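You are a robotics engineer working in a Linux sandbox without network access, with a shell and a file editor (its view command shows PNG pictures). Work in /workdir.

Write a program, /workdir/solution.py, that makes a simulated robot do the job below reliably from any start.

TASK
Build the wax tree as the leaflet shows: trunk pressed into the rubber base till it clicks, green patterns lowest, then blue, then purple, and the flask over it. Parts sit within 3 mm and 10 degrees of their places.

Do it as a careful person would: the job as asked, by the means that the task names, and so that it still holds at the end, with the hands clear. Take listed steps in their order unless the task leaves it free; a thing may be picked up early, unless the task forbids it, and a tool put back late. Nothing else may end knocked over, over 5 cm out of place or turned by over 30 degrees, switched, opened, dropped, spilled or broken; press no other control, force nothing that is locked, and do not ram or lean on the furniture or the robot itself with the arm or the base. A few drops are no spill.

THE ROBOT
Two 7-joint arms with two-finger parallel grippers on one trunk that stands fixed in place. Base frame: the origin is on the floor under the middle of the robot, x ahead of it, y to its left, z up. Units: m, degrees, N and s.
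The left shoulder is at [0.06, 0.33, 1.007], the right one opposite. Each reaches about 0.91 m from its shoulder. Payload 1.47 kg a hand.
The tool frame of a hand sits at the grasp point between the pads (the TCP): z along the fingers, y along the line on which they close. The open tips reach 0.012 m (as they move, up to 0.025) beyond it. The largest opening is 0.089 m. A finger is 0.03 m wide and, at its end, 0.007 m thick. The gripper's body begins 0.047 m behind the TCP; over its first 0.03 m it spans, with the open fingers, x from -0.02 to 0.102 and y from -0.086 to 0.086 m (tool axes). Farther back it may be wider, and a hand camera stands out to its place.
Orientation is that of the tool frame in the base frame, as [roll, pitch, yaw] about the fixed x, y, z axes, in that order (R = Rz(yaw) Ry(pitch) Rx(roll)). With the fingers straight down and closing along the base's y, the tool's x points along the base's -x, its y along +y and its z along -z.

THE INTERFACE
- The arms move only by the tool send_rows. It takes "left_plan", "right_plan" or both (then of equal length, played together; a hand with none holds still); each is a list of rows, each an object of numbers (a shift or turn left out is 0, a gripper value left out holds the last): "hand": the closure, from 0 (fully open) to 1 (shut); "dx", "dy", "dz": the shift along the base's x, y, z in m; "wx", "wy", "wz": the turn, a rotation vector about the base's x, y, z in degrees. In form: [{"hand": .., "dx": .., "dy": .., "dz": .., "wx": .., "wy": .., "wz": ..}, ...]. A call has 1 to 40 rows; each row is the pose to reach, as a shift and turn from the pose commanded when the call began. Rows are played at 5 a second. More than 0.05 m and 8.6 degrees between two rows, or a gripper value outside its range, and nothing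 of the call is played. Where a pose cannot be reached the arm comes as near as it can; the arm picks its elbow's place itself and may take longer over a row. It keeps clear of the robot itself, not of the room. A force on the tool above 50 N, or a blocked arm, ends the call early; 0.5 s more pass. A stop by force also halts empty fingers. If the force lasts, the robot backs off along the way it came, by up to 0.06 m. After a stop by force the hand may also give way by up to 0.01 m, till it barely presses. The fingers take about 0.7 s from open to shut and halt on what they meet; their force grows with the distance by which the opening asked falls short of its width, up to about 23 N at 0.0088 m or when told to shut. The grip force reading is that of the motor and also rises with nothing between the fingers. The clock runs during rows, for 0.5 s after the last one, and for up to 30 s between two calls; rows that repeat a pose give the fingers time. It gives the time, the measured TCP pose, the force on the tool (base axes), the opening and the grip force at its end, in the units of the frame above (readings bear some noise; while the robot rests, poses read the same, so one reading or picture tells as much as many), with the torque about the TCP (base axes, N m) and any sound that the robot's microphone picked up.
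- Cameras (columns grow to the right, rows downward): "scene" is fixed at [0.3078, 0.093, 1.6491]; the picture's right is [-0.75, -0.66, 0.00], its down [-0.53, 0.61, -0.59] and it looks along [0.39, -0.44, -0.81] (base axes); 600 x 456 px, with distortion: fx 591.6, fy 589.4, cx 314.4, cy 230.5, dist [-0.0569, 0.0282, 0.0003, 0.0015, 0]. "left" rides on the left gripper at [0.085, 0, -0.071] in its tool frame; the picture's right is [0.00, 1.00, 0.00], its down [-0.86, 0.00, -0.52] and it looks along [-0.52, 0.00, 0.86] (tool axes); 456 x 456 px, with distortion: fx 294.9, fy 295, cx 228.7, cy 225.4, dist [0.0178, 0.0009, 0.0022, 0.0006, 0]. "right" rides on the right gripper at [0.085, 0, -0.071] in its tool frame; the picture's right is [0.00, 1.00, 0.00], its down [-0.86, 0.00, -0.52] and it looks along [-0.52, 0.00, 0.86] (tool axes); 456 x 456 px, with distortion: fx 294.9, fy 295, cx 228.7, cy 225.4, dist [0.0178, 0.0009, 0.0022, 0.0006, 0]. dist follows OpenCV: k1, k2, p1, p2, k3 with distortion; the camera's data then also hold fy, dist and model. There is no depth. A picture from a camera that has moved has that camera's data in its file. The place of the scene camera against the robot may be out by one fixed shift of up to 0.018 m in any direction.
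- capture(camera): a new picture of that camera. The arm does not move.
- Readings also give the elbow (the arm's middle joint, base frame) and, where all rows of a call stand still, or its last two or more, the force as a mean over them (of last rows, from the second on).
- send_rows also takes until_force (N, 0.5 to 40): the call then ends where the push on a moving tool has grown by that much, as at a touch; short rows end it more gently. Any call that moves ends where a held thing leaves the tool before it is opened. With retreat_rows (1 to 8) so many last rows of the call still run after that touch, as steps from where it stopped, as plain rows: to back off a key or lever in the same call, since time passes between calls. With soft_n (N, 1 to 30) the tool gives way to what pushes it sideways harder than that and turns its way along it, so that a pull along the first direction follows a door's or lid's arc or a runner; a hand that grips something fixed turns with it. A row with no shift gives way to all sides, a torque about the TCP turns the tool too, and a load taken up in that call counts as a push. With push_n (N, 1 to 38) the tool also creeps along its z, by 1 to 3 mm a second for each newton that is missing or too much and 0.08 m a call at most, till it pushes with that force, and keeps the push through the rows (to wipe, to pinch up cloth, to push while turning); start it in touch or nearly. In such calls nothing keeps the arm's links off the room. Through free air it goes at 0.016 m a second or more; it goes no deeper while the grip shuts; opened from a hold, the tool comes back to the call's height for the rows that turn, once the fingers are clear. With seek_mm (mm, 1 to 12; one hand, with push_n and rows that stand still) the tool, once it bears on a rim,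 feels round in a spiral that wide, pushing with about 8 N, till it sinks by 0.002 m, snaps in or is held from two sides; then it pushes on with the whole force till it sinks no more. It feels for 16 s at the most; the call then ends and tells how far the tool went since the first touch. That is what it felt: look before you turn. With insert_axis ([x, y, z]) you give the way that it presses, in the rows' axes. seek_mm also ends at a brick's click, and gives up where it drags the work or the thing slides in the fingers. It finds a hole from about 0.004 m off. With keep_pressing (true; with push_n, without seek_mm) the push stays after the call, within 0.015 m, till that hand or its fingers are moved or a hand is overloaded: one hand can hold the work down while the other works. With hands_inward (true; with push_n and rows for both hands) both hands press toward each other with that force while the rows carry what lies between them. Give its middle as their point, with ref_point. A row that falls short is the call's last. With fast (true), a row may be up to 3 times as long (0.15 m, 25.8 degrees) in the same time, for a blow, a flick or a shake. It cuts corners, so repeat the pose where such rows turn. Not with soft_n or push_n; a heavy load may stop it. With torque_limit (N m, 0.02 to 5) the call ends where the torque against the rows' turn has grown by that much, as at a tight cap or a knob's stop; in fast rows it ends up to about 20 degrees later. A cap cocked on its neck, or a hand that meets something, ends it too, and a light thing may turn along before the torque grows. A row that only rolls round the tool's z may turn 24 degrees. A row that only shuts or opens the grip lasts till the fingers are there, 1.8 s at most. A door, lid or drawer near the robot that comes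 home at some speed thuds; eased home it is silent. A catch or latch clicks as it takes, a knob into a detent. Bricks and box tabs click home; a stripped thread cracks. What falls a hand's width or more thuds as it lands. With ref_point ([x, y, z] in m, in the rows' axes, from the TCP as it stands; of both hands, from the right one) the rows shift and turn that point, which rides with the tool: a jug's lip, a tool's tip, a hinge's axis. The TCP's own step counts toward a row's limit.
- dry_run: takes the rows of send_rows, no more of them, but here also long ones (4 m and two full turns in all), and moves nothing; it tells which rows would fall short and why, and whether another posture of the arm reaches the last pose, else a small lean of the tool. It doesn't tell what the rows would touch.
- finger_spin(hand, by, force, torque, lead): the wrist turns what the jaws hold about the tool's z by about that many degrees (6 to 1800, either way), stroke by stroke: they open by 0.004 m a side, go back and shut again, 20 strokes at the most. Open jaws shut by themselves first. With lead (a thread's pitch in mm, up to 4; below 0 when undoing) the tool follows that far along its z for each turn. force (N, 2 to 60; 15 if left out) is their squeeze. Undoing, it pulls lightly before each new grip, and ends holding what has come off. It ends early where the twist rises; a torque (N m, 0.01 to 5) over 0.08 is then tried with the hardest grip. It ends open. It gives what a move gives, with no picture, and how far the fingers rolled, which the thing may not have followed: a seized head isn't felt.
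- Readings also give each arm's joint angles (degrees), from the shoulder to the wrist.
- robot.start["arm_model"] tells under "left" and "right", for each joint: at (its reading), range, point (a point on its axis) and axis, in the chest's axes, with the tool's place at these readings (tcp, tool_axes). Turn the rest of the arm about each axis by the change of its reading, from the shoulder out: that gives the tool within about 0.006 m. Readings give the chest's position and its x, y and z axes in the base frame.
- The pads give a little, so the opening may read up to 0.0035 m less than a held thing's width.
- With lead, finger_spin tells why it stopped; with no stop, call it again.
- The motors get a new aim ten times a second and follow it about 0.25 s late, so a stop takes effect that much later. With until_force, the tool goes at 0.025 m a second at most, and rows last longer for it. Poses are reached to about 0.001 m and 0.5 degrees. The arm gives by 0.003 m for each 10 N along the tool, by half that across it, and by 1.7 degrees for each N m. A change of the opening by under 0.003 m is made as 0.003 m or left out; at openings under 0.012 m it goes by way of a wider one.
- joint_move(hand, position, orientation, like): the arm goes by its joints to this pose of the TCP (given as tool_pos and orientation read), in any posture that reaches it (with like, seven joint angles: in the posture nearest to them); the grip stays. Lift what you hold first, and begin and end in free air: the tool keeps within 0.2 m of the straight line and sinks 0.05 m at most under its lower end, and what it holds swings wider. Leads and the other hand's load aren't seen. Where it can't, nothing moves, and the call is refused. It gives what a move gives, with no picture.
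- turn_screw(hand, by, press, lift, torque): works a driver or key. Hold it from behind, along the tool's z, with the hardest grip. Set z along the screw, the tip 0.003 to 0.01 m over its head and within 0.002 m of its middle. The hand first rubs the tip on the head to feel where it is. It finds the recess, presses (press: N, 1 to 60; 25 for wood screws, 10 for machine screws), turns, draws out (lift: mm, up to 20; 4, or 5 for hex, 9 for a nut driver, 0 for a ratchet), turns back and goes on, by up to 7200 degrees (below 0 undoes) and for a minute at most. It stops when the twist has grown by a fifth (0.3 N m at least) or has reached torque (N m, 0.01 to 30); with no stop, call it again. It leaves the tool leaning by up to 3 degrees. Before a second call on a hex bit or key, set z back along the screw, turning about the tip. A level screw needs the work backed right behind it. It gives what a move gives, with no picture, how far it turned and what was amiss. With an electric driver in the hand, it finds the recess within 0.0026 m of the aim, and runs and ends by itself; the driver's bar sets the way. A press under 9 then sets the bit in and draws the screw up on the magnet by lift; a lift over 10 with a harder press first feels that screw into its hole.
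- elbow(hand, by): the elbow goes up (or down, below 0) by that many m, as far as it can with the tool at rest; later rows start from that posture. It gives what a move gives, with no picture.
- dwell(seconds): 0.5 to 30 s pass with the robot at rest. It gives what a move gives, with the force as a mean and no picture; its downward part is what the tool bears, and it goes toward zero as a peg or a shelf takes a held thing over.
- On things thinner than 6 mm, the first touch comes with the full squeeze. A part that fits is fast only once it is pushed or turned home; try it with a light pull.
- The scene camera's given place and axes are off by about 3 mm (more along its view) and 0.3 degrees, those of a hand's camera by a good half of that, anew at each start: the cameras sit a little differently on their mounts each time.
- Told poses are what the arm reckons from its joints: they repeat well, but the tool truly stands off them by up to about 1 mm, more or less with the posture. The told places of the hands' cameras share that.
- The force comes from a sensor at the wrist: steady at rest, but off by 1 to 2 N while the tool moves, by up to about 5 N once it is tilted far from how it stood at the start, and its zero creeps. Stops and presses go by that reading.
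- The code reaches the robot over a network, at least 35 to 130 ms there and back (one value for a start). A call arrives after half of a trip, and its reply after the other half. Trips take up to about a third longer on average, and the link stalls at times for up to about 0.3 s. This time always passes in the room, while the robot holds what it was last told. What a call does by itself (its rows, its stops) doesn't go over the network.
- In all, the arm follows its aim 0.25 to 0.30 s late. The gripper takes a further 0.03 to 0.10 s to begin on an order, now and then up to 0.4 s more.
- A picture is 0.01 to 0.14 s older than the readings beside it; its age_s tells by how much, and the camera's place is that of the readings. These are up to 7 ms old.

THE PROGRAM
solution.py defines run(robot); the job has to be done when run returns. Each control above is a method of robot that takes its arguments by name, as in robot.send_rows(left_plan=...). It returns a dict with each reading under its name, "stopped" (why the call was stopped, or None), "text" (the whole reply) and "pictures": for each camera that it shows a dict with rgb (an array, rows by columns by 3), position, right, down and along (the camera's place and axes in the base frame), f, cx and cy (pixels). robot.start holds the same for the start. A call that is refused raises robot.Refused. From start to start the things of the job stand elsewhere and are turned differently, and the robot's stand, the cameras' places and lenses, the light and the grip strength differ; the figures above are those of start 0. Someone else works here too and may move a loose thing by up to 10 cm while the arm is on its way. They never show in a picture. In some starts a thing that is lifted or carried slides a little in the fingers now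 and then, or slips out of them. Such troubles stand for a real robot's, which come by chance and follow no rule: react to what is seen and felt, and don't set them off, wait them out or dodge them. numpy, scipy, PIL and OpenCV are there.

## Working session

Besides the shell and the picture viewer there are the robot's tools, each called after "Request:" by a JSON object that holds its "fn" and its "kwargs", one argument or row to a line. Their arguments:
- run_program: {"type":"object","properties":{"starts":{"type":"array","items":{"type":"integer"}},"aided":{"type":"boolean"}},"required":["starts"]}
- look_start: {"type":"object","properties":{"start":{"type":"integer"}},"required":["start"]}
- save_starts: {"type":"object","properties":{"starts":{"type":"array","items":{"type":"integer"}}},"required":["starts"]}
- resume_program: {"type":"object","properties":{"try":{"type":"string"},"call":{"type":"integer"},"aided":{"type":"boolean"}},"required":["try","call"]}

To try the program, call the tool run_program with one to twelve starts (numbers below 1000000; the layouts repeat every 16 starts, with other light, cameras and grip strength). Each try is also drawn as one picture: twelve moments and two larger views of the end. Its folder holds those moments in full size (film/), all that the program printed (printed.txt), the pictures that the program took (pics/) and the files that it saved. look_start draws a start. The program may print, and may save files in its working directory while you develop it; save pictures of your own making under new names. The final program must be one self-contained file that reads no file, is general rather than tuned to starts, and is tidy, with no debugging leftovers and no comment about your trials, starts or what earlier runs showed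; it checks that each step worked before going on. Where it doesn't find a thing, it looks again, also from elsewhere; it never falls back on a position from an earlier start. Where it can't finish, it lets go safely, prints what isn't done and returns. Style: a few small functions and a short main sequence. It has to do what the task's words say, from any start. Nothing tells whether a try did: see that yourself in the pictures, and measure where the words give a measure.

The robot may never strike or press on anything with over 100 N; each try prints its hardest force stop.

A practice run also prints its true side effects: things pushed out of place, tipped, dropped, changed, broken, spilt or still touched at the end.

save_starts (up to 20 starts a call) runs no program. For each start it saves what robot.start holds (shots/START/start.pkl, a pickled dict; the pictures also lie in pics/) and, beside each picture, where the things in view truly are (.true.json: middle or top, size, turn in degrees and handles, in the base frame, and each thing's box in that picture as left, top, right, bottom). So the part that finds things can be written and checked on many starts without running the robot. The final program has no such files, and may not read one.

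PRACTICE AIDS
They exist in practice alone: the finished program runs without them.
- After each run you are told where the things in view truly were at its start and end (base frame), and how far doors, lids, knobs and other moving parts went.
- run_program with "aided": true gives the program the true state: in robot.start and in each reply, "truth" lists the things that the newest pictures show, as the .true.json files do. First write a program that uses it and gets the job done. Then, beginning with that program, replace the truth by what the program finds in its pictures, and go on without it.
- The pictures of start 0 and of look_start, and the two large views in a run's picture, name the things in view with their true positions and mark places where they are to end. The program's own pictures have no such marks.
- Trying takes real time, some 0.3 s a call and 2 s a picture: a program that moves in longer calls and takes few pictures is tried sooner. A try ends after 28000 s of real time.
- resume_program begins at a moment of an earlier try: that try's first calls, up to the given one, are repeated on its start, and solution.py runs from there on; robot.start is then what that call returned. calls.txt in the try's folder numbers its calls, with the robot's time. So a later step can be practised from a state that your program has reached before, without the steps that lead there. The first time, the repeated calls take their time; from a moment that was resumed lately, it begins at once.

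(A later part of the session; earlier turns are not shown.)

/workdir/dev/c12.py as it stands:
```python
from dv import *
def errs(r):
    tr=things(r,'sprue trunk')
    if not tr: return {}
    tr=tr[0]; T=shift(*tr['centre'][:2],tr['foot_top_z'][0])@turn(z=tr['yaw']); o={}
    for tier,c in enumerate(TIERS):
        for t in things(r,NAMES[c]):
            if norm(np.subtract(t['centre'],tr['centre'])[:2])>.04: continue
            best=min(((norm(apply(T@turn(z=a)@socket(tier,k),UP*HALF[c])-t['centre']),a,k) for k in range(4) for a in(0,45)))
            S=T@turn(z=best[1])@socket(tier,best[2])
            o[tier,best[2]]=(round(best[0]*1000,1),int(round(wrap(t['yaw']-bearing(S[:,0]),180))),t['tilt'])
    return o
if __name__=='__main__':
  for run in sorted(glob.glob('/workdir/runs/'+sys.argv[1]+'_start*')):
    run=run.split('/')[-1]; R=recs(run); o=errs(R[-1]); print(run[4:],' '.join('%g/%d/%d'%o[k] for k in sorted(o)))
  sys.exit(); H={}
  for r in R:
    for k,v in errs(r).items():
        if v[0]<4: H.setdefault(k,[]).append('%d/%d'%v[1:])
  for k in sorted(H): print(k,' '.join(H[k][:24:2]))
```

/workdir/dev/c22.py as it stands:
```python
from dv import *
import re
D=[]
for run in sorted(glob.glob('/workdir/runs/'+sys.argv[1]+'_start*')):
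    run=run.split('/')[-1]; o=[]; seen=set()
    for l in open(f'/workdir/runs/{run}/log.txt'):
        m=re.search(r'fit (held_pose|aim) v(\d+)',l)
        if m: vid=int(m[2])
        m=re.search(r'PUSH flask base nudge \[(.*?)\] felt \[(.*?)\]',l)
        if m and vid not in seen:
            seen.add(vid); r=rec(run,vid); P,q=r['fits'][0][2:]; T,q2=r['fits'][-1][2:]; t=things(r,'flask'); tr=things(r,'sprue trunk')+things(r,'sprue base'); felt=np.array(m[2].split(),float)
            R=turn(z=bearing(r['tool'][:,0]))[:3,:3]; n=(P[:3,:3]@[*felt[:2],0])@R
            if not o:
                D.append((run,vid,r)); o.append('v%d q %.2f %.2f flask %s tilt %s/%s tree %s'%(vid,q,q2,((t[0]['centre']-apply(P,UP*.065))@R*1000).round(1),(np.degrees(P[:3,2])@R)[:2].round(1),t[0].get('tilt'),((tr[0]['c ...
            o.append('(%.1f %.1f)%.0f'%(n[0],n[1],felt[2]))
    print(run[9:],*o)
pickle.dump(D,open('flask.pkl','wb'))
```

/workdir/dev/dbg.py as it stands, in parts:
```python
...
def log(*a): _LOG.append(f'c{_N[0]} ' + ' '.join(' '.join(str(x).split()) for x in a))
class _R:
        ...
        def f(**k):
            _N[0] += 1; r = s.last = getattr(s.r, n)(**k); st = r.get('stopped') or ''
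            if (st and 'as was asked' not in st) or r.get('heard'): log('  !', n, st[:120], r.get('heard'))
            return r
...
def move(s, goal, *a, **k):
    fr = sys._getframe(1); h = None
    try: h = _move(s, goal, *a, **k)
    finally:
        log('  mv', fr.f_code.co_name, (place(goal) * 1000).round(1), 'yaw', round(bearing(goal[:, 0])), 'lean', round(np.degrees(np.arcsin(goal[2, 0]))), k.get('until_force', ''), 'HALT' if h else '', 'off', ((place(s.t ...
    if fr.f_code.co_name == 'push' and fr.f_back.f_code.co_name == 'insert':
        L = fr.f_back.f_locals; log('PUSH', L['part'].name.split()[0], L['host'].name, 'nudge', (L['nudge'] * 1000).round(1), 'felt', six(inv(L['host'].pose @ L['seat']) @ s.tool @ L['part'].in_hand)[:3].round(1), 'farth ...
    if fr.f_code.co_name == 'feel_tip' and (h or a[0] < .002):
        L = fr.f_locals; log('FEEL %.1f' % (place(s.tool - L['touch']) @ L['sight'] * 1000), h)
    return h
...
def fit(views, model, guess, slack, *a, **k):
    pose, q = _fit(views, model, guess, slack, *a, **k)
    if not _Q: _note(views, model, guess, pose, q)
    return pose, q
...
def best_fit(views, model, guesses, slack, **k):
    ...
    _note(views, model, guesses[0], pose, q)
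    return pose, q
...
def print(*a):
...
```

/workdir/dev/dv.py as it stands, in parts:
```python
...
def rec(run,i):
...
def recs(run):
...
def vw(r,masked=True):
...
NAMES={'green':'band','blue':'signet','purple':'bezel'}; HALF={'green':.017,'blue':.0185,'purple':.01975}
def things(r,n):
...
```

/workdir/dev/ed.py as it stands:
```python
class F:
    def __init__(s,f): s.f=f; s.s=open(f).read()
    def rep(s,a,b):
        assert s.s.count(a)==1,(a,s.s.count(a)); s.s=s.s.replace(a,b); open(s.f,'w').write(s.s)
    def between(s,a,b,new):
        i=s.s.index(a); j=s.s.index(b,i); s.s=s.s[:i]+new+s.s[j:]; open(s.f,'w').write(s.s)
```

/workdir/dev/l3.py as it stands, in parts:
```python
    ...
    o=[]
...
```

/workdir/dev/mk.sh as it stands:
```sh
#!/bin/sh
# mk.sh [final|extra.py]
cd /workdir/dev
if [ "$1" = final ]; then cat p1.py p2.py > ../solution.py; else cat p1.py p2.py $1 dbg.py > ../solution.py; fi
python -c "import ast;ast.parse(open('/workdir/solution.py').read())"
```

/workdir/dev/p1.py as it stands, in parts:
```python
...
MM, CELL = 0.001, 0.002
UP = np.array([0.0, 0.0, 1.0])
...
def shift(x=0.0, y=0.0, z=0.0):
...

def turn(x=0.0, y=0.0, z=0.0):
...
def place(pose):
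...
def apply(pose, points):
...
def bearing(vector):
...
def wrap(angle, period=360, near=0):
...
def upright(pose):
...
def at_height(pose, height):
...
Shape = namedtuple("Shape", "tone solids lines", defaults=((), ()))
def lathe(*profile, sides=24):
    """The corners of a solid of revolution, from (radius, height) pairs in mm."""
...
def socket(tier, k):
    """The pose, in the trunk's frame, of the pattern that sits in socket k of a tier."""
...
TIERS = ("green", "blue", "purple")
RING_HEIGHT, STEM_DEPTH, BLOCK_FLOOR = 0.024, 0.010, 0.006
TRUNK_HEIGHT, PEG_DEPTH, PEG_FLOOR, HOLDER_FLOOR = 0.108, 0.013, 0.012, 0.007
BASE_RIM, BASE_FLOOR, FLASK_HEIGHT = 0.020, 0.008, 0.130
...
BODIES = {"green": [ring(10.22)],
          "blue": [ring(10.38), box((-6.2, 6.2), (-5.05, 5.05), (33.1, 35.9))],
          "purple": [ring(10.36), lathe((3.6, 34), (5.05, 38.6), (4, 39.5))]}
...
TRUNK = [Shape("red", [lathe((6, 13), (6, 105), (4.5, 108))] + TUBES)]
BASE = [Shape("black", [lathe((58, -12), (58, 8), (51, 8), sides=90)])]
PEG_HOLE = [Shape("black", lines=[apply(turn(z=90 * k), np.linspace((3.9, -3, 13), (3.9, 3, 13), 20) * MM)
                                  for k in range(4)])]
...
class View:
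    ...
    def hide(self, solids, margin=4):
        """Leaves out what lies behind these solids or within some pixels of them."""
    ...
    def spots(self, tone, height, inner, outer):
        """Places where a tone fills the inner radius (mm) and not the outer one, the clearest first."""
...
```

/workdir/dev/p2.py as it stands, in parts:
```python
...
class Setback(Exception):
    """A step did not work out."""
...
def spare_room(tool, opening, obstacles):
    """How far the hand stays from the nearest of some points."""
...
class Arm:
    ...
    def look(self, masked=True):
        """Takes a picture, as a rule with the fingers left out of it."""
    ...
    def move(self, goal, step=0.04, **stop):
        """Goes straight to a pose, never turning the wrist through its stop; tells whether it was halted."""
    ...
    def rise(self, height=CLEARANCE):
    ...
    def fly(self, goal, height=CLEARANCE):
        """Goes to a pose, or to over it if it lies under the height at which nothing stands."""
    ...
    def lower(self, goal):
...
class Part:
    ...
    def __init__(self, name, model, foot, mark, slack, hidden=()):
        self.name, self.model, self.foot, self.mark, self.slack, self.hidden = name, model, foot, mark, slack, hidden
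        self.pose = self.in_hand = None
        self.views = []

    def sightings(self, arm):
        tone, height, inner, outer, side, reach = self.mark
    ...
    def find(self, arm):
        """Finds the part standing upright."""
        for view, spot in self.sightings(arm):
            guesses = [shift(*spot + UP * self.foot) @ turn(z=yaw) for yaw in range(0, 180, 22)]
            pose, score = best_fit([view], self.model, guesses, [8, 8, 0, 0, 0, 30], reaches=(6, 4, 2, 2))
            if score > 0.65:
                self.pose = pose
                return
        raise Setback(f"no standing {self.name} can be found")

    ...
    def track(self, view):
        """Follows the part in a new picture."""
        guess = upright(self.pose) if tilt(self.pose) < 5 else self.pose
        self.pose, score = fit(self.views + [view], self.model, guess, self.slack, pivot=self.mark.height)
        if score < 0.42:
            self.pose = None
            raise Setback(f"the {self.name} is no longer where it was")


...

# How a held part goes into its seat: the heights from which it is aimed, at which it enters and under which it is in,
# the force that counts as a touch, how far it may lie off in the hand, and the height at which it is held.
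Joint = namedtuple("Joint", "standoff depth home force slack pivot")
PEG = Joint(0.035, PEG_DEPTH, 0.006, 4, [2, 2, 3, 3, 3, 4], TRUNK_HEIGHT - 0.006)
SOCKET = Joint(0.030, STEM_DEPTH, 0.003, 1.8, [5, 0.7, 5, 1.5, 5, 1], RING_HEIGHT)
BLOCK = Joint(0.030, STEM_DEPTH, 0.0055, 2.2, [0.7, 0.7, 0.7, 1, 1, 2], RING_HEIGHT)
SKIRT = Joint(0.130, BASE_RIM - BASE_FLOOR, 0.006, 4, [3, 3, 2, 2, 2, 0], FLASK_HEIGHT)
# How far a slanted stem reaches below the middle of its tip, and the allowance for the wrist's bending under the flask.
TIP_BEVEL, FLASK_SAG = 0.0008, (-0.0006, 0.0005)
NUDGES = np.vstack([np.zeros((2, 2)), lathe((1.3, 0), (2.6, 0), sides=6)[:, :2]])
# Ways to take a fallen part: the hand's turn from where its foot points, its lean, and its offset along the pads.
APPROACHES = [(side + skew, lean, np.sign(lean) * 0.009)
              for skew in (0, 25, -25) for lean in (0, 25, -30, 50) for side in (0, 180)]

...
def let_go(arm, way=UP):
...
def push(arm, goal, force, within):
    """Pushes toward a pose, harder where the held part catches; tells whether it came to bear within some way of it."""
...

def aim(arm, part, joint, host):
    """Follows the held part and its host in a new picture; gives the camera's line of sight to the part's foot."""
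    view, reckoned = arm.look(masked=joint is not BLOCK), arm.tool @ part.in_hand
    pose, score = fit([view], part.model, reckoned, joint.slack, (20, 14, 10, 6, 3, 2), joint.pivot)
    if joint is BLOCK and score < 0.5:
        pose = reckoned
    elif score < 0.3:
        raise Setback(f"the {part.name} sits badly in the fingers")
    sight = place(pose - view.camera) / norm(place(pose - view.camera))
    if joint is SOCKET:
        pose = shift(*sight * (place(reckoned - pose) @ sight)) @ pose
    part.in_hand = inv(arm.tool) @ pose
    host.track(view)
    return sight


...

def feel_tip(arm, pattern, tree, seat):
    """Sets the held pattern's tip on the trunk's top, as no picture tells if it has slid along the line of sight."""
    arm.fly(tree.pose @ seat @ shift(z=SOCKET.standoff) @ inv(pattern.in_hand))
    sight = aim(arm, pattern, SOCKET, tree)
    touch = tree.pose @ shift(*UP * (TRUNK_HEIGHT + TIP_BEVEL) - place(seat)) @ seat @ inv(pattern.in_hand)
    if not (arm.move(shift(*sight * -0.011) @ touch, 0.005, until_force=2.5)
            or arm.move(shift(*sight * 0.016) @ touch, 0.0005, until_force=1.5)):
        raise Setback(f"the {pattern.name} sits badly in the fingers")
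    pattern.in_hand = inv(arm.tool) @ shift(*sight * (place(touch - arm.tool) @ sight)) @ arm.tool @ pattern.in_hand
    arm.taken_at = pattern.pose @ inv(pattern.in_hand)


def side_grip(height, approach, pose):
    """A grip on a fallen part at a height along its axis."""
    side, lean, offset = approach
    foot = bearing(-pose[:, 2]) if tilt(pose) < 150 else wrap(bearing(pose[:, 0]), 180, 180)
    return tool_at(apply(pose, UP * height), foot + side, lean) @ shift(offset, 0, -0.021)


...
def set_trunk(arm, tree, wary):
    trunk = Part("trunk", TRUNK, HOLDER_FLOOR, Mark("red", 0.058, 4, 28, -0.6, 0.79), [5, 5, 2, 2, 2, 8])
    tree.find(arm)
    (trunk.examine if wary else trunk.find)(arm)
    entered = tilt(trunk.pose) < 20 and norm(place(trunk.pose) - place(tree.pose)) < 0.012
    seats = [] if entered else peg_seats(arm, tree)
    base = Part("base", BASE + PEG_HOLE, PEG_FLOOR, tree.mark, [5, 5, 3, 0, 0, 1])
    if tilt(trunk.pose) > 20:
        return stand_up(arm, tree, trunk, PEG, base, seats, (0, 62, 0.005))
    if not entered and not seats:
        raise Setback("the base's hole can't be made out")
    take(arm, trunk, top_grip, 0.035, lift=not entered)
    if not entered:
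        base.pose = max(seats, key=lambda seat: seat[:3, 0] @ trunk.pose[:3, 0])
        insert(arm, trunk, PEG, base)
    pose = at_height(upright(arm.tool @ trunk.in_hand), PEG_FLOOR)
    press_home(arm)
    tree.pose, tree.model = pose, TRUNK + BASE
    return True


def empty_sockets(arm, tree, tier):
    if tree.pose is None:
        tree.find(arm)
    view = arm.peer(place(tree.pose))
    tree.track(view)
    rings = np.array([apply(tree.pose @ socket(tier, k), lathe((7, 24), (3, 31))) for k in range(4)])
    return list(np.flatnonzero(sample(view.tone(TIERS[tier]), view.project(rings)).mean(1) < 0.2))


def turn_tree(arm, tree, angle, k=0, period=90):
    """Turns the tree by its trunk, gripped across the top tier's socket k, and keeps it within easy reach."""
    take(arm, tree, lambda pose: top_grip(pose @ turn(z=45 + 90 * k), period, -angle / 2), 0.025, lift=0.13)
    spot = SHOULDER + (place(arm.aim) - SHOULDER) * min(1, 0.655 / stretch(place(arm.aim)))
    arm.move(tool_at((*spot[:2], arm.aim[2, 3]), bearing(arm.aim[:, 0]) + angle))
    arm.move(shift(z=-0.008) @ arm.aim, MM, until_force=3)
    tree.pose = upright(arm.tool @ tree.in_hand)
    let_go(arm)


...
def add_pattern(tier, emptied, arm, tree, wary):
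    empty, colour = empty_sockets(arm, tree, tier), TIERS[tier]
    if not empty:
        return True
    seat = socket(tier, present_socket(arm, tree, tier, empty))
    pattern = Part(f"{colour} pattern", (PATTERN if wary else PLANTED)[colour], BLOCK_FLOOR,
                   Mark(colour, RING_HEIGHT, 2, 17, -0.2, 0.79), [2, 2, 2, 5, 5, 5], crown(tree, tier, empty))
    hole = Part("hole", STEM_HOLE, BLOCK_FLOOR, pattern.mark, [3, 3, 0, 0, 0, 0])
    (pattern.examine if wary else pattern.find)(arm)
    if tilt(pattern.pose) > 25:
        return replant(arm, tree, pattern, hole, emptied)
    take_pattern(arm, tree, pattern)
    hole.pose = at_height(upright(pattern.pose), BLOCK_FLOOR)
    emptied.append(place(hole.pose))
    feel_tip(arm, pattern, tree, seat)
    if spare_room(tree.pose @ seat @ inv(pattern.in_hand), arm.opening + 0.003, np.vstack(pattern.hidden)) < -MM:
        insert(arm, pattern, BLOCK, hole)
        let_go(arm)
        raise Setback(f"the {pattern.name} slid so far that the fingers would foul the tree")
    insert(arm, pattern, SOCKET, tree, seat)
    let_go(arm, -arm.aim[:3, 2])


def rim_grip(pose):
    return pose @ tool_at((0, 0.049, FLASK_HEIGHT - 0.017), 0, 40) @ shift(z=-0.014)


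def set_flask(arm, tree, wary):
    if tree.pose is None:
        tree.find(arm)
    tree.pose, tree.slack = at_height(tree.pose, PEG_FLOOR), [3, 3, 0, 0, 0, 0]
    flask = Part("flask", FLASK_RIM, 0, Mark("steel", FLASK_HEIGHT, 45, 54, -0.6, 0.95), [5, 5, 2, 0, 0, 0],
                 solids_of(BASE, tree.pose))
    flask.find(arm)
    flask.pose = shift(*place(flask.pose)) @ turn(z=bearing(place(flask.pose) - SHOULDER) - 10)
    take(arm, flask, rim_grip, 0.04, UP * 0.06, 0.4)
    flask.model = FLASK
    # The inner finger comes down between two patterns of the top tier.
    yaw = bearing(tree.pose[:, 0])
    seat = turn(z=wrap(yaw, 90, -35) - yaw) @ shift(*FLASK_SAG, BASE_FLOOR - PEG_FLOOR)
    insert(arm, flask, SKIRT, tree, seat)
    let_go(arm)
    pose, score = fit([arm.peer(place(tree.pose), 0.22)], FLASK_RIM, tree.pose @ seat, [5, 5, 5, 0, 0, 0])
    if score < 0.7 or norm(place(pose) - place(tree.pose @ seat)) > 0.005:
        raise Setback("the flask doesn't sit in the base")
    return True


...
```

View /workdir/v/m.png

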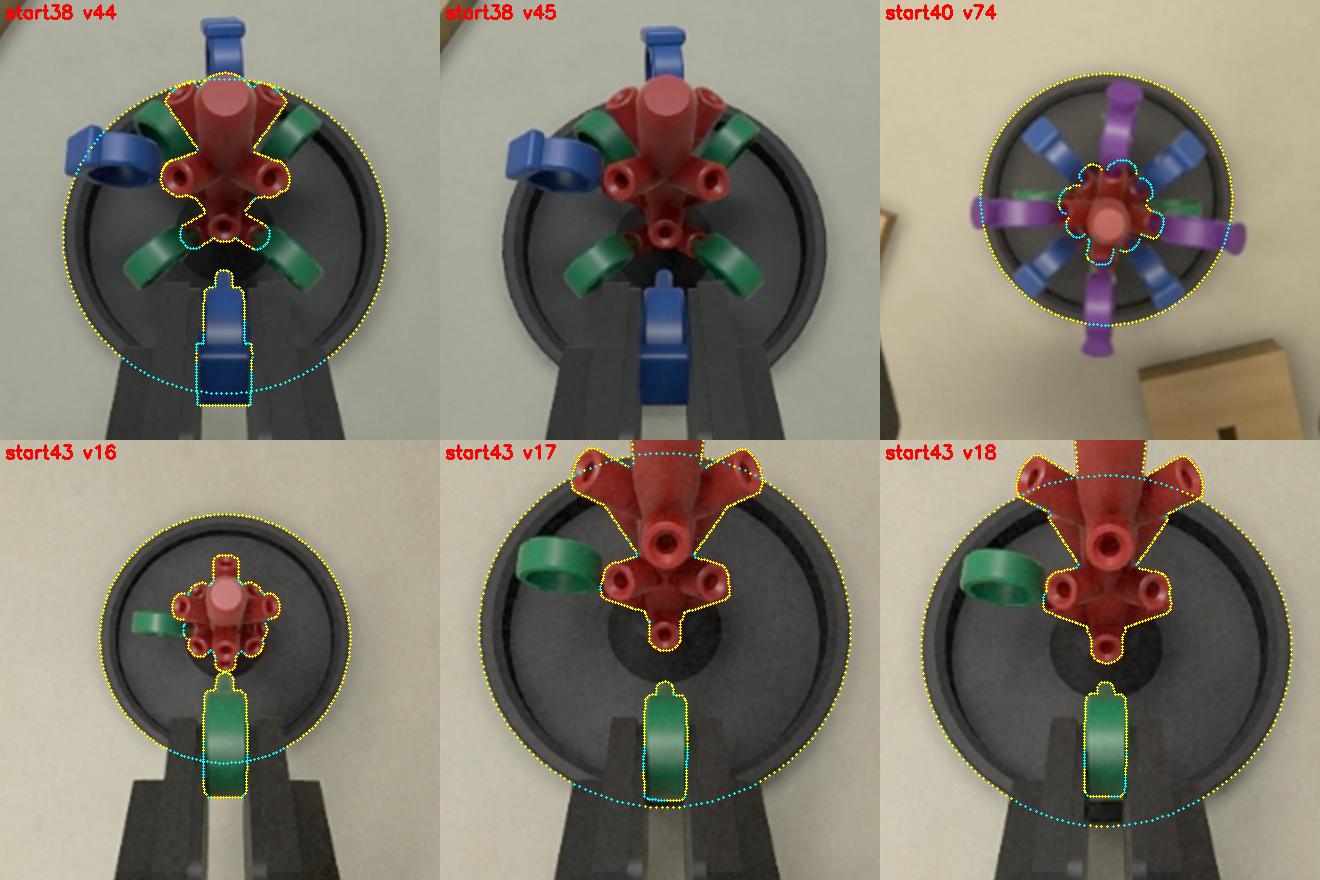

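```bash
cd /workdir/dev; nproc; cat > c29.py <<'E'
from c12 import *
from multiprocessing import Pool
cv2.setNumThreads(1)
def job(a):
    run,i=a; r=rec(run,i); F=[f for f in r['fits'] if [m[0] for m in f[0]]==['red','black']]; tr=things(r,'sprue trunk')
    if not F or not tr: return
    G=F[0][1]; tr=tr[0]; T=shift(*tr['centre'][:2],.752)@turn(z=wrap(tr['yaw'],90,bearing(G[:,0]))); held=r['opening']<.015
    fl=[(t,k) for t,c in enumerate(TIERS) for k in range(4) if any(norm(apply(T@socket(t,k),UP*HALF[c])-x['centre'])<.005 for x in things(r,NAMES[c]))]
    G=at_height(G,PEG_FLOOR)@turn(z=np.random.default_rng(i).normal()*1.5); rings=[(TIERS[t],[apply(socket(t,k)@turn(y=4),s) for s in BODIES[TIERS[t]]]) for t,k in fl]; o=[]
    top=max([t for t,k in fl],default=0); M=[Shape(c,s) for c,s in rings]
    for var in range(5):
        v=vw(r); model=TRUNK+BASE; R=(14,10,6,3,2)
        if var in(1,4): R=(8,5,3,2,2)
        if var==2: v.hide([apply(G,s) for c,S in rings for s in S],1)
        if var>=3: model=model+M[-7:]
        P,q=fit([v],model,G,[4,4,0,.4,.4,6],R,pivot=.008)
        o.append([norm((apply(P,UP*.054)-apply(T,UP*.054))[:2])*1000,wrap(bearing(P[:,0])-tr['yaw'],90),q])
    return len(fl),held,o
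if __name__=='__main__':
    for run,ids,c in(('023_start38',(43,44),'blue'),('023_start43',(16,17),'green')):
        for i in ids: r=rec(run,i); print(run,i,min((apply(inv(r['tool']),t['centre'])*1000 for t in things(r,NAMES[c])),key=norm))
    J=[(run.split('/')[-1],i) for a in('018','022','023') for run in sorted(glob.glob('/workdir/runs/'+a+'_start*')) for i in range(min(90,len(recs(run.split('/')[-1]))))]
    O=[o for o in Pool(4).map(job,J,20) if o]
    for held in(0,1):
      for a,b in((0,4),(5,8),(9,12)):
        A=np.array([o[2] for o in O if a<=o[0]<=b and o[1]==held]); print('held',held,a,b,len(A),' | '.join('xy %.1f/%.1f yaw %.1f/%.1f q %.2f'%(A[:,v,0].mean(),A[:,v,0].max(),A[:,v,1].std(),abs(A[:,v,1]).max(),A[:,v,2].min()) for v in range(5)))
E
OMP_NUM_THREADS=1 OPENBLAS_NUM_THREADS=1 timeout 560 python c29.py
```

```text
2
023_start38 43 [ 3.28 -0.65 27.76]
023_start38 44 [ 1.85  0.21 29.39]
023_start43 16 [10.41  0.02 29.07]
023_start43 17 [ 8.15 -0.35 29.85]
held 0 0 4 151 xy 0.7/1.8 yaw 0.4/0.9 q 0.85 | xy 0.7/1.8 yaw 0.4/0.9 q 0.85 | xy 0.7/1.9 yaw 0.5/1.4 q 0.85 | xy 0.7/1.8 yaw 0.5/1.5 q 0.71 | xy 0.7/1.8 yaw 0.5/1.5 q 0.71
held 0 5 8 136 xy 0.8/1.8 yaw 0.4/1.2 q 0.76 | xy 0.8/1.8 yaw 0.4/1.1 q 0.75 | xy 0.8/1.8 yaw 0.5/1.6 q 0.85 | xy 0.8/1.8 yaw 0.7/2.0 q 0.53 | xy 0.8/1.8 yaw 0.7/2.0 q 0.53
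held 0 9 12 95 xy 0.8/2.0 yaw 2.4/21.7 q 0.69 | xy 0.8/2.0 yaw 1.6/14.7 q 0.68 | xy 0.9/2.0 yaw 1.4/9.8 q 0.95 | xy 0.8/2.0 yaw 0.5/1.5 q 0.49 | xy 0.8/2.0 yaw 0.5/1.4 q 0.50
held 1 0 4 206 xy 0.8/1.9 yaw 0.4/1.1 q 0.68 | xy 0.8/1.9 yaw 0.4/1.2 q 0.68 | xy 0.8/2.1 yaw 0.4/1.2 q 0.68 | xy 0.8/1.9 yaw 0.5/2.0 q 0.54 | xy 0.8/1.9 yaw 0.5/1.9 q 0.53
held 1 5 8 189 xy 0.9/2.0 yaw 0.4/1.1 q 0.68 | xy 0.9/2.0 yaw 0.4/1.1 q 0.67 | xy 0.9/1.9 yaw 0.6/3.4 q 0.79 | xy 0.9/2.1 yaw 0.7/2.0 q 0.45 | xy 0.9/2.1 yaw 0.7/2.0 q 0.45
held 1 9 12 160 xy 0.9/2.6 yaw 1.1/6.5 q 0.48 | xy 0.9/2.6 yaw 1.1/6.8 q 0.50 | xy 1.0/2.9 yaw 1.5/8.4 q 0.55 | xy 1.0/2.4 yaw 0.5/1.6 q 0.44 | xy 1.0/2.4 yaw 0.5/1.6 q 0.44
```

```bash
cd /workdir/dev; cat > c30.py <<'E'
from c12 import *
from multiprocessing import Pool
cv2.setNumThreads(1)
def seated(t): return [Shape(TIERS[t],[apply(socket(t,k)@turn(y=4),s) for s in BODIES[TIERS[t]]]) for k in range(4)]
def job(a):
    run,i=a; r=rec(run,i); F=[f for f in r['fits'] if [m[0] for m in f[0]]==['red','black']]; tr=things(r,'sprue trunk'); b=things(r,'sprue base')
    if not tr or not b or norm(np.subtract(tr[0]['centre'],b[0]['centre']))>.056: return
    tr=tr[0]; T=shift(*tr['centre'][:2],.752)@turn(z=tr['yaw']); held=r['opening']<.015
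    fl=[(t,k) for t,c in enumerate(TIERS) for k in range(4) if any(norm(apply(T@socket(t,k),UP*HALF[c])-x['centre'])<.005 for x in things(r,NAMES[c]))]
    n=max([4*t+sum(a==t for a,_ in fl) for t,k in fl],default=0); o=[]; v=vw(r)
    err=lambda P,q:[norm((apply(P,UP*.054)-apply(T,UP*.054))[:2])*1000,wrap(bearing(P[:,0])-tr['yaw'],90),q]
    if F and n>=4:
        G=at_height(F[0][1],PEG_FLOOR)@turn(z=np.random.default_rng(i).normal()*1.5)
        for model in (TRUNK+BASE,TRUNK+BASE+seated(min(n//4-1,1))): o.append(err(*fit([v],model,G,[4,4,0,.4,.4,6],pivot=.008)))
        return n,int(held)+2*(r['opening']<.006),o
    if not F and r['tool'][2,3]>1.1 and abs(r['tool'][1,3]-T[1,3])<.22:
        S=v.spots('black',.02,53,63)
        if not len(S): return n,2,[[99,0,0]]*2
        s=S[norm(S-place(T),axis=1).argmin()]; gs=[shift(*s+UP*PEG_FLOOR)@turn(z=y) for y in range(0,90,22)]
        for model in (TRUNK+BASE,TRUNK+BASE+(seated(min(n//4-1,1)) if n>3 else [])): o.append(err(*best_fit([v],model,gs,[8,8,0,0,0,30],reaches=(6,4,2,2))))
        return n,2,o
if __name__=='__main__':
    J=[(run.split('/')[-1],i) for a in('018','022','023') for run in sorted(glob.glob('/workdir/runs/'+a+'_start*')) for i in range(min(90,len(recs(run.split('/')[-1]))))]
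    O=[o for o in Pool(2).map(job,J,20) if o]
    for held in(0,1,3,2):
      for a,b in((0,3),(4,7),(8,12)):
        A=np.array([o[2] for o in O if a<=o[0]<=b and o[1]==held])
        if len(A): print(('free','ring','find','flask')[held],a,b,len(A),' | '.join('xy %.1f/%.1f yaw %.1f/%.1f bad %d q %.2f/%.2f'%(A[:,v,0].mean(),A[:,v,0].max(),A[:,v,1].std(),abs(A[:,v,1]).max(),(abs(A[:,v,1])>5).sum(),A[:,v,2].min(),np.percentile(A[:,v,2],20)) for v in range(2)))
E
OMP_NUM_THREADS=1 OPENBLAS_NUM_THREADS=1 timeout 560 python c30.py
```

```text
free 4 7 136 xy 0.8/1.8 yaw 0.4/1.1 bad 0 q 0.76/0.83 | xy 0.7/1.8 yaw 0.8/2.3 bad 0 q 0.54/0.63
free 8 12 133 xy 0.8/2.0 yaw 2.1/21.7 bad 2 q 0.69/0.75 | xy 0.8/2.0 yaw 0.7/2.2 bad 0 q 0.53/0.61
ring 4 7 174 xy 0.9/1.9 yaw 0.4/1.1 bad 0 q 0.68/0.80 | xy 0.9/1.9 yaw 0.8/2.2 bad 0 q 0.53/0.60
ring 8 12 212 xy 0.9/2.6 yaw 1.0/6.5 bad 1 q 0.48/0.62 | xy 0.9/2.2 yaw 0.7/1.8 bad 0 q 0.46/0.54
flask 8 12 2 xy 0.3/0.4 yaw 0.1/0.3 bad 0 q 0.64/0.65 | xy 0.4/0.6 yaw 0.3/0.7 bad 0 q 0.59/0.59
find 0 3 78 xy 1.5/3.8 yaw 0.7/2.2 bad 0 q 0.84/0.88 | xy 1.5/3.8 yaw 0.7/2.2 bad 0 q 0.84/0.88
find 4 7 74 xy 1.5/4.1 yaw 0.9/3.7 bad 0 q 0.78/0.83 | xy 1.5/3.9 yaw 0.7/2.0 bad 0 q 0.70/0.73
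find 8 12 103 xy 1.7/3.9 yaw 6.7/23.9 bad 12 q 0.65/0.71 | xy 1.7/3.7 yaw 0.8/1.9 bad 0 q 0.59/0.66
```

```bash
cd /workdir/dev; cat > e36.py <<'E'
from ed import F
f=F('p2.py')
f.between('def aim(','def side_grip','''def line_of_sight(arm, in_hand):
    """The direction, in the tool's frame, in which the camera sees the foot of a held part."""
    return place(in_hand - arm.mount) / norm(place(in_hand - arm.mount))


def aim(arm, part, joint, host):
    """Follows the held part and its host in a new picture."""
    view = arm.look(masked=joint is not BLOCK)
    pose, score = fit([view], part.model, arm.tool @ part.in_hand, joint.slack, (20, 14, 10, 6, 3, 2), joint.pivot)
    seen = inv(arm.tool) @ pose
    if joint is SOCKET:
        sight = line_of_sight(arm, seen)
        seen = shift(*sight * (place(part.in_hand - seen) @ sight)) @ seen
    if score > (0.5 if joint is BLOCK else 0.3):
        part.in_hand = seen
    elif joint is not BLOCK:
        raise Setback(f"the {part.name} sits badly in the fingers")
    host.track(view)


def feel_tip(arm, pattern, touch):
    """Brings a pattern along the line of sight to a pose in which its tip touches; gives its felt pose in the hand."""
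    tool, sight = touch @ inv(pattern.in_hand), line_of_sight(arm, pattern.in_hand)
    if not arm.move(tool @ shift(*sight * -0.010), 0.004, until_force=2.5):
        arm.move(tool @ shift(*sight * 0.013), 0.0005, until_force=1.5)
    return shift(*sight * (place(inv(arm.tool) @ tool) @ sight)) @ pattern.in_hand


def check_tip(arm, pattern, tree, seat):
    """Tells by a touch in the socket's mouth whether the pattern's tip is as far from the camera as reckoned.

    If it has slid, it is measured anew on the trunk's top, where the fingers can't touch first.
    """
    def has_room(in_hand):
        return spare_room(tree.pose @ seat @ inv(in_hand), arm.opening + 0.003, np.vstack(pattern.hidden)) > -MM

    start = arm.aim
    felt = feel_tip(arm, pattern, shift(z=-MOUTH_PLAY) @ tree.pose @ seat @ shift(z=STEM_DEPTH))
    if norm(place(felt - pattern.in_hand)) < 0.003 and has_room(felt):
        pattern.in_hand = felt
        return True
    arm.move(start, 0.008)
    arm.rise()
    pattern.in_hand = feel_tip(arm, pattern, tree.pose @ shift(*UP * (TRUNK_HEIGHT + MM) - place(seat)) @ seat)
    if not has_room(pattern.in_hand):
        raise Setback(f"the {pattern.name} slid so far that the fingers would foul the tree")
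    arm.fly(start)
    return False


def insert(arm, part, joint, host, seat=np.eye(4)):
    """Brings the held part over its seat, a pose in the host's frame, and pushes it in along its axis."""
    def tool_for(height, nudge=(0, 0)):
        return host.pose @ seat @ shift(*nudge, height) @ inv(part.in_hand)

    arm.fly(tool_for(joint.standoff), 0.14 + norm(place(part.in_hand)))
    if joint is not BLOCK:
        host.track(arm.look())
    for nudge in NUDGES * joint.spread:
        arm.lower(tool_for(joint.standoff))
        aim(arm, part, joint, host)
        if joint is not SOCKET:
            arm.move(tool_for(joint.standoff - 0.005, nudge))
        elif not check_tip(arm, part, host, seat):
            continue
        blocked = arm.move(tool_for(joint.depth + 0.004, nudge), 0.005, until_force=joint.force + 1)
        at_rest = arm.force
        if not blocked and push(arm, tool_for(-0.005, nudge), joint.force, joint.home + 0.005):
            # Giving way to the force that is left keeps the host from rocking back when the fingers open.
            arm.move(shift(*np.clip(arm.force - at_rest, -1.5, 1.5) * 0.7 * MM) @ arm.aim, 0.0003)
            return
        arm.move(tool_for(joint.standoff, nudge), 0.008)
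    raise Setback(f"the {part.name} won't go in")


''')
f.between('# How a held part goes','# Ways to take a fallen','''# How a held part goes into its seat: the heights from which it is aimed, at which it enters and under which it is in,
# the force that counts as a touch, the spread of further tries, how far it may lie off in the hand, and the height
# at which it is held.
Joint = namedtuple("Joint", "standoff depth home force spread slack pivot")
PEG = Joint(0.035, PEG_DEPTH, 0.006, 4, 1.3, [2, 2, 3, 3, 3, 4], TRUNK_HEIGHT - 0.006)
SOCKET = Joint(0.030, STEM_DEPTH, 0.003, 1.8, 0.5, [5, 0.7, 5, 1.5, 5, 1], RING_HEIGHT)
BLOCK = Joint(0.030, STEM_DEPTH, 0.0055, 2.2, 1.3, [0.7, 0.7, 0.7, 1, 1, 2], RING_HEIGHT)
SKIRT = Joint(0.130, BASE_RIM - BASE_FLOOR, 0.006, 4, 1.3, [3, 3, 2, 2, 2, 0], FLASK_HEIGHT)
NUDGES = np.vstack([np.zeros((2, 2)), lathe((1, 0), (2, 0), sides=6)[:, :2]])
# How far a stem's tip sinks past the middle of a socket's mouth till it touches, and the allowance for the wrist's
# bending under the flask.
MOUTH_PLAY, FLASK_SAG = 0.0018, (-0.0006, 0.0005)
''')
f.between('    feel_tip(arm, pattern, tree, seat)\n    if spare_room','    let_go(arm, -arm.aim[:3, 2])','''    try:
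        insert(arm, pattern, SOCKET, tree, seat)
    except Setback:
        if arm.holding:
            arm.taken_at = pattern.pose @ inv(pattern.in_hand)
            insert(arm, pattern, BLOCK, hole)
            let_go(arm)
        raise
''')
f.rep('''        self.views = []

    def sightings''','''        self.views, self.good_score = [], 0.65

    def sightings''')
f.rep('''            if score > 0.65:
                self.pose = pose''','''            if score > self.good_score:
                self.pose = pose''')
f.rep('if score < 0.42:','if score < 0.65 * self.good_score:')
f.rep('''    tree.pose, tree.model = pose, TRUNK + BASE
''','''    tree.pose, tree.model, tree.slack = pose, TRUNK + BASE, [4, 4, 0, 0.4, 0.4, 6]
''')
f.rep('tree.pose = upright(arm.tool @ tree.in_hand)','tree.pose = at_height(upright(arm.tool @ tree.in_hand), PEG_FLOOR)')
f.rep('''    tree.pose, tree.slack = at_height(tree.pose, PEG_FLOOR), [3, 3, 0, 0, 0, 0]
''','''    tree.slack = [3, 3, 0, 0, 0, 0]
''')
f.rep('''def empty_sockets(arm, tree, tier):
''','''def empty_sockets(arm, tree, tier):
    if tier == 2:
        tree.model, tree.good_score = CROWDED_TREE, 0.52
''')
f=F('p1.py')
f.rep('''PEG_HOLE = [''','''CROWDED_TREE = TRUNK + BASE + [Shape("blue", [apply(socket(1, k) @ turn(y=4), solid) for solid in BODIES["blue"]])
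                               for k in range(4)]
PEG_HOLE = [''')
f=F('dbg.py')
f.rep("log('FEEL %.1f' % (place(s.tool - L['touch']) @ L['sight'] * 1000), h)","log('FEEL %s%.1f' % ('A' * int(L['touch'][2, 3] > .858), place(inv(L['tool']) @ s.tool) @ L['sight'] * 1000), h)")
E
python e36.py; sed -i 's/seed=2)/seed=3)/' rig2.py; ./mk.sh rig2.py; awk 'length>120' p1.py p2.py
```

```text
(no output)
```

Request:
{"fn": "run_program", "kwargs": {
  "starts": [36,38,40,43],
  "aided": true
}}

```text
start 36: the program ran to its end; ended at 989 s after 503 calls; force stops 0; side effects: none; picture: runs/024_start36/film.png
truly, at the start (base frame, m): rubber sprue base middle [0.688, -0.374, 0.752], turned -56.0 degrees; wax band pattern middle [0.6, -0.072, 0.763], turned -102.0 degrees; wax band pattern middle [0.592, -0.114, 0.763], turned -102.0 degrees; wax band pattern middle [0.583, -0.155, 0.763], turned -102.0 degrees; wax band pattern middle [0.575, -0.196, 0.763], turned -102.0 degrees; wax signet pattern middle [0.645, -0.082, 0.764], turned -102.0 degrees; wax signet pattern middle [0.637, -0.123, 0.764], turned -102.0 degrees; wax signet pattern middle [0.628, -0.164, 0.764], turned -102.0 degrees; wax signet pattern middle [0.62, -0.205, 0.764], turned -102.0 degrees; wax bezel pattern middle [0.69, -0.091, 0.766], turned -102.0 degrees; wax bezel pattern middle [0.682, -0.132, 0.766], turned -102.0 degrees; wax bezel pattern middle [0.673, -0.173, 0.766], turned -102.0 degrees; wax bezel pattern middle [0.665, -0.214, 0.766], turned -102.0 degrees; casting flask middle [0.68, -0.67, 0.805], turned -67.0 degrees; wax sprue trunk middle [0.599, -0.549, 0.801], turned -93.0 degrees; trunk holder middle [0.599, -0.549, 0.75], turned -93.0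 degrees
truly, at the end (base frame, m): rubber sprue base middle [0.693, -0.375, 0.752], turned 131.0 degrees; wax band pattern middle [0.692, -0.397, 0.791], turned -83.0 degrees; wax band pattern middle [0.672, -0.374, 0.791], turned 170.0 degrees; wax band pattern middle [0.694, -0.354, 0.791], turned 81.0 degrees; wax band pattern middle [0.714, -0.376, 0.791], turned 7.0 degrees; wax signet pattern middle [0.678, -0.359, 0.819], turned 142.0 degrees; wax signet pattern middle [0.708, -0.392, 0.819], turned -38.0 degrees; wax signet pattern middle [0.676, -0.39, 0.819], turned -128.0 degrees; wax signet pattern middle [0.709, -0.36, 0.819], turned 52.0 degrees; wax bezel pattern middle [0.67, -0.374, 0.846], turned -173.0 degrees; wax bezel pattern middle [0.692, -0.398, 0.846], turned -89.0 degrees; wax bezel pattern middle [0.716, -0.376, 0.846], turned 7.0 degrees; wax bezel pattern middle [0.694, -0.352, 0.846], turned 97.0 degrees; casting flask middle [0.694, -0.375, 0.813], turned -82.0 degrees; wax sprue trunk middle [0.693, -0.375, 0.806], turned 131.0 degrees; trunk holder middle [0.599, -0.549, 0.75], turned -93.0 degrees
c503 The wax tree is built.
c503 pics 83 setbacks 0 real s 1024

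start 38: the program ran to its end; ended at 1024 s after 548 calls; force stops 0; side effects: none; picture: runs/024_start38/film.png
truly, at the start (base frame, m): rubber sprue base middle [0.665, -0.365, 0.752], turned -122.0 degrees; wax band pattern middle [0.662, -0.084, 0.763], turned -98.0 degrees; wax band pattern middle [0.656, -0.126, 0.763], turned -98.0 degrees; wax band pattern middle [0.65, -0.167, 0.763], turned -98.0 degrees; wax band pattern middle [0.645, -0.209, 0.763], turned -98.0 degrees; wax signet pattern middle [0.708, -0.09, 0.764], turned -98.0 degrees; wax signet pattern middle [0.702, -0.132, 0.764], turned -98.0 degrees; wax signet pattern middle [0.696, -0.174, 0.764], turned -98.0 degrees; wax signet pattern middle [0.69, -0.215, 0.764], turned -98.0 degrees; wax bezel pattern middle [0.753, -0.097, 0.766], turned -98.0 degrees; wax bezel pattern middle [0.747, -0.138, 0.766], turned -98.0 degrees; wax bezel pattern middle [0.741, -0.18, 0.766], turned -98.0 degrees; wax bezel pattern middle [0.736, -0.222, 0.766], turned -98.0 degrees; casting flask middle [0.768, -0.66, 0.805], turned -127.0 degrees; wax sprue trunk middle [0.72, -0.514, 0.801], turned -59.0 degrees; scrap tray middle [0.695, 0.1, 0.754], turned -90.0 degrees
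truly, at the end (base frame, m): rubber sprue base middle [0.669, -0.361, 0.752], turned -139.0 degrees; wax band pattern middle [0.667, -0.382, 0.791], turned -106.0 degrees; wax band pattern middle [0.647, -0.36, 0.791], turned -178.0 degrees; wax band pattern middle [0.67, -0.339, 0.791], turned 85.0 degrees; wax signet pattern middle [0.652, -0.376, 0.819], turned -128.0 degrees; wax signet pattern middle [0.655, -0.344, 0.819], turned 119.0 degrees; wax signet pattern middle [0.685, -0.346, 0.819], turned 52.0 degrees; wax signet pattern middle [0.684, -0.377, 0.819], turned -38.0 degrees; wax bezel pattern middle [0.668, -0.384, 0.846], turned 96.0 degrees; wax bezel pattern middle [0.67, -0.338, 0.846], turned 97.0 degrees; wax bezel pattern middle [0.646, -0.359, 0.846], turned 164.0 degrees; wax bezel pattern middle [0.692, -0.362, 0.846], turned 7.0 degrees; casting flask middle [0.669, -0.36, 0.813], turned -146.0 degrees; wax sprue trunk middle [0.669, -0.361, 0.806], turned -49.0 degrees; trunk holder middle [0.719, -0.515, 0.75], turned -59.0 degrees; pattern block middle [0.698, -0.153, 0.748], turned -98.0 degrees
c548 The wax tree is built.
c548 pics 99 setbacks 1 real s 1114

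start 40: the program ran to its end; ended at 1207 s after 631 calls; force stops 0; side effects: none; picture: runs/024_start40/film.png
truly, at the start (base frame, m): rubber sprue base middle [0.727, -0.41, 0.752], turned -94.0 degrees; wax band pattern middle [0.657, -0.122, 0.763], turned -112.0 degrees; wax band pattern middle [0.641, -0.161, 0.763], turned -112.0 degrees; wax band pattern middle [0.625, -0.2, 0.763], turned -112.0 degrees; wax band pattern middle [0.61, -0.239, 0.763], turned -112.0 degrees; wax signet pattern middle [0.699, -0.139, 0.764], turned -112.0 degrees; wax signet pattern middle [0.684, -0.178, 0.764], turned -112.0 degrees; wax signet pattern middle [0.668, -0.217, 0.764], turned -112.0 degrees; wax signet pattern middle [0.653, -0.256, 0.764], turned -112.0 degrees; wax bezel pattern middle [0.742, -0.156, 0.766], turned -112.0 degrees; wax bezel pattern middle [0.726, -0.195, 0.766], turned -112.0 degrees; wax bezel pattern middle [0.711, -0.234, 0.766], turned -112.0 degrees; wax bezel pattern middle [0.695, -0.273, 0.766], turned -112.0 degrees; casting flask middle [0.737, -0.623, 0.805], turned -70.0 degrees; wax sprue trunk middle [0.599, -0.467, 0.801], turned -77.0 degrees; trunk holder middle [0.599, -0.467, 0.75], turned -77.0 degrees
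truly, at the end (base frame, m): rubber sprue base middle [0.71, -0.407, 0.752], turned 127.0 degrees; wax band pattern middle [0.708, -0.428, 0.791], turned -86.0 degrees; wax band pattern middle [0.688, -0.405, 0.791], turned -176.0 degrees; wax band pattern middle [0.713, -0.386, 0.791], turned 71.0 degrees; wax band pattern middle [0.731, -0.41, 0.791], turned -19.0 degrees; wax signet pattern middle [0.692, -0.421, 0.819], turned -131.0 degrees; wax signet pattern middle [0.696, -0.39, 0.819], turned 139.0 degrees; wax signet pattern middle [0.727, -0.393, 0.819], turned 49.0 degrees; wax signet pattern middle [0.723, -0.424, 0.819], turned -71.0 degrees; wax bezel pattern middle [0.712, -0.384, 0.846], turned 94.0 degrees; wax bezel pattern middle [0.707, -0.43, 0.846], turned -93.0 degrees; wax bezel pattern middle [0.687, -0.404, 0.846], turned -176.0 degrees; wax bezel pattern middle [0.733, -0.41, 0.846], turned 4.0 degrees; casting flask middle [0.71, -0.407, 0.813], turned -94.0 degrees; wax sprue trunk middle [0.71, -0.407, 0.806], turned 127.0 degrees; trunk holder middle [0.599, -0.467, 0.75], turned -77.0 degrees
c631 The wax tree is built.
c631 pics 117 setbacks 2 real s 1220

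start 43: the program ran to its end; ended at 1013 s after 508 calls; force stops 0; side effects: none; picture: runs/024_start43/film.png
truly, at the start (base frame, m): rubber sprue base middle [0.704, -0.399, 0.752], turned -58.0 degrees; wax band pattern middle [0.652, -0.033, 0.763], turned -108.0 degrees; wax band pattern middle [0.639, -0.073, 0.763], turned -108.0 degrees; wax band pattern middle [0.626, -0.113, 0.763], turned -108.0 degrees; wax band pattern middle [0.613, -0.153, 0.763], turned -108.0 degrees; wax signet pattern middle [0.696, -0.047, 0.764], turned -108.0 degrees; wax signet pattern middle [0.683, -0.087, 0.764], turned -108.0 degrees; wax signet pattern middle [0.67, -0.127, 0.764], turned -108.0 degrees; wax signet pattern middle [0.657, -0.167, 0.764], turned -108.0 degrees; wax bezel pattern middle [0.74, -0.061, 0.766], turned -108.0 degrees; wax bezel pattern middle [0.727, -0.101, 0.766], turned -108.0 degrees; wax bezel pattern middle [0.714, -0.141, 0.766], turned -108.0 degrees; wax bezel pattern middle [0.701, -0.181, 0.766], turned -108.0 degrees; casting flask middle [0.8, -0.592, 0.805], turned -73.0 degrees; wax sprue trunk middle [0.601, -0.573, 0.801], turned -112.0 degrees; trunk holder middle [0.601, -0.573, 0.75], turned -112.0 degrees
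truly, at the end (base frame, m): rubber sprue base middle [0.71, -0.402, 0.752], turned 128.0 degrees; wax band pattern middle [0.708, -0.423, 0.791], turned -86.0 degrees; wax band pattern middle [0.689, -0.399, 0.791], turned 165.0 degrees; wax band pattern middle [0.731, -0.404, 0.791], turned 4.0 degrees; wax band pattern middle [0.712, -0.381, 0.791], turned 94.0 degrees; wax signet pattern middle [0.696, -0.385, 0.819], turned 140.0 degrees; wax signet pattern middle [0.692, -0.415, 0.819], turned -151.0 degrees; wax signet pattern middle [0.724, -0.419, 0.819], turned -55.0 degrees; wax signet pattern middle [0.727, -0.388, 0.819], turned 50.0 degrees; wax bezel pattern middle [0.712, -0.379, 0.846], turned -85.0 degrees; wax bezel pattern middle [0.687, -0.4, 0.846], turned -175.0 degrees; wax bezel pattern middle [0.733, -0.404, 0.846], turned 5.0 degrees; wax bezel pattern middle [0.707, -0.425, 0.846], turned -108.0 degrees; casting flask middle [0.711, -0.402, 0.813], turned -102.0 degrees; wax sprue trunk middle [0.71, -0.402, 0.806], turned 38.0 degrees; trunk holder middle [0.601, -0.573, 0.75], turned -112.0 degrees
c508 The wax tree is built.
c508 pics 84 setbacks 0 real s 1099
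```

```bash
cd /workdir/dev; cp p1.py p1_v5.py; cp p2.py p2_v5.py; python l3.py 024 | sed -E 's/\[[0-9]+ slide [^]]*\]/S/g' | cut -c1-620; python c12.py 024; python c25.py 024 | head -3; python c26.py 023 024 | grep -v "^  "; python c22.py 023 | cut -c1-200; python c22.py 024 | cut -c1-200
```

```text
36: t2 ~0.9 g1 S ~0.2 g1 ~0.6 g1 S ~2.8 g0 ~0.2 b9 b0 S ~-6.1 ~A-5.7 ~-0.3 b8 b1 ~0.3 b1 S ~4.2 ~A4.9 ~-0.5 b1 ~0.5 p1 S ~2.1 p1 ~0.7 p1 S ~-3.7 ~A-2.9 ~-0.4 p1 f3 [503 The wax tree is built.]
38: t2 ~0.1 g0 S ~-9.0 ~A-1.9 H-0 [105 slid so far that fingers] ~-2.6 g8 g1 ~-1.2 g1 S ~2.3 g0 ~-0.5 b0 S ~1.7 b1 ~0.3 b1 S ~-10.5 ~A-9.6 ~-0.6 b8 b0 ~-0.2 p1 S ~-1.3 p3 ~-0.3 p1 S ~-7.3 ~A-6.3 ~0.4 p0 f12 f1 [548 The wax tree is built.]
40: t2 ~0.1 g1 S ~-5.7 ~A-5.1 ~-0.4 g0 ~0.2 g1 S ~-6.2 ~A-5.9 ~-0.4 g1 ~-0.1 b1 S ~-6.4 ~A-6.0 H0 [275 slid so far that fingers] ~-0.6 b1 ~0.1 b1 S ~2.9 b1 ~0.7 p1 S ~-3.1 ~A-1.8 ~-0.5 p5 p2 H10 H10 ..9.. H0 [520 hand can't get down] ~1.1 p2 S ~4.7 ~A5.2 ~-0.7 p1 f3 [631 The wax tree is built.]
43: t2 ~1.5 g1 S ~8.6 ~A9.0 ~-0.1 g1 ~-2.5 g0 S ~-0.8 g0 ~1.3 b1 S ~-4.6 ~A-4.1 ~0.9 b2 ~0.5 b1 S ~4.5 ~A5.1 ~-0.6 b1 ~0.9 p2 S ~3.4 ~A4.2 ~-0.4 p1 ~1.3 p1 S ~-1.6 p1 f13 f12 f2 [508 The wax tree is built.]
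start36 1.3/-6/51 2.3/11/51 1.3/11/51 1.3/-5/51 1.3/11/50 1.8/11/50 1.8/11/50 1.3/11/50 1.6/11/50 1.6/5/50 1.6/11/50 1.6/11/50
start38 1.3/-10/51 2.3/-1/51 2.3/6/51 1.4/-12/51 1.3/11/50 1.3/11/50 1.3/-12/50 1.8/11/50 1.6/11/50 1.6/11/50 1.6/-12/50 1.6/10/50
start40 2.5/12/51 1.6/12/51 1.4/-11/51 1.4/-11/51 1.5/12/50 2/12/50 0.6/-18/48 1.5/12/50 1.6/12/50 1.6/5/50 1.6/12/50 1.9/12/50
start43 1.4/11/51 1.5/-8/51 1.4/11/51 1.4/11/51 1.3/12/50 1.3/12/50 1.6/-9/50 1.3/-3/50 1.7/12/50 1.7/12/50 1.6/-11/50 1.7/12/50
idle [229, 1409, 5, 0]
turn [19, 98, 10, 0]
green_in [12, 24, 6, 0]
green 30 mean [0.21 0.05 0.21] sd [0.22 0.37 0.18] flips 16.0 / 60.0 spins [] h 0.7 0.5
blue 40 mean [0.19 0.01 0.14] sd [0.27 0.23 0.25] flips 41.0 / 219.0 spins [] h 0.7 0.4
purple 40 mean [ 0.42 -0.01  0.03] sd [0.4  0.37 0.32] flips 64.0 / 376.0 spins [[-0.63  0.24  0.7 ]] h 1.4 0.4
37 v90 q 0.78 0.59 flask [ 0.1  0.1 -1.9] tilt [-0.1  0.5]/0 tree [0.2 1.5] (0.1 0.5)2
38 v85 q 0.82 0.62 flask [-0.1 -0.2 -1.4] tilt [-0.6  0.4]/0 tree [-1.4  0.3] (-1.2 0.4)14
39 v89 q 0.80 0.58 flask [-0.1 -0.1 -2.1] tilt [-0.2  0.5]/0 tree [-0.9  0.4] (0.2 0.3)2
40
41 v78 q 0.85 0.49 flask [-0.4  0.8 -0.7] tilt [-0.4  0.2]/0 tree [-0.   0.1] (0.5 -0.5)11
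43 v81 q 0.82 0.60 flask [ 1.2  0.4 -2.6] tilt [0.3 0.8]/1 tree [2.  0.4] (0.3 0.4)13 (0.5 0.4)2
36 v81 q 0.80 0.60 flask [ 0.7 -1.1 -3.1] tilt [-0.2  0.8]/1 tree [ 0.1 -0.2] (1.1 -0.2)3
38 v97 q 0.87 0.60 flask [-0.3  0.4 -0.6] tilt [-0.5  0.6]/1 tree [-2.1  0.3] (-0.4 0.2)12
40 v115 q 0.80 0.67 flask [-0.1 -1.1 -3.1] tilt [-0.3  0.8]/1 tree [-0.4 -0.3] (-0.4 0.8)3
43 v82 q 0.84 0.63 flask [ 1.1  0.4 -2.7] tilt [-0.1  0.8]/1 tree [1.7 1.1] (0.6 0.2)13
```

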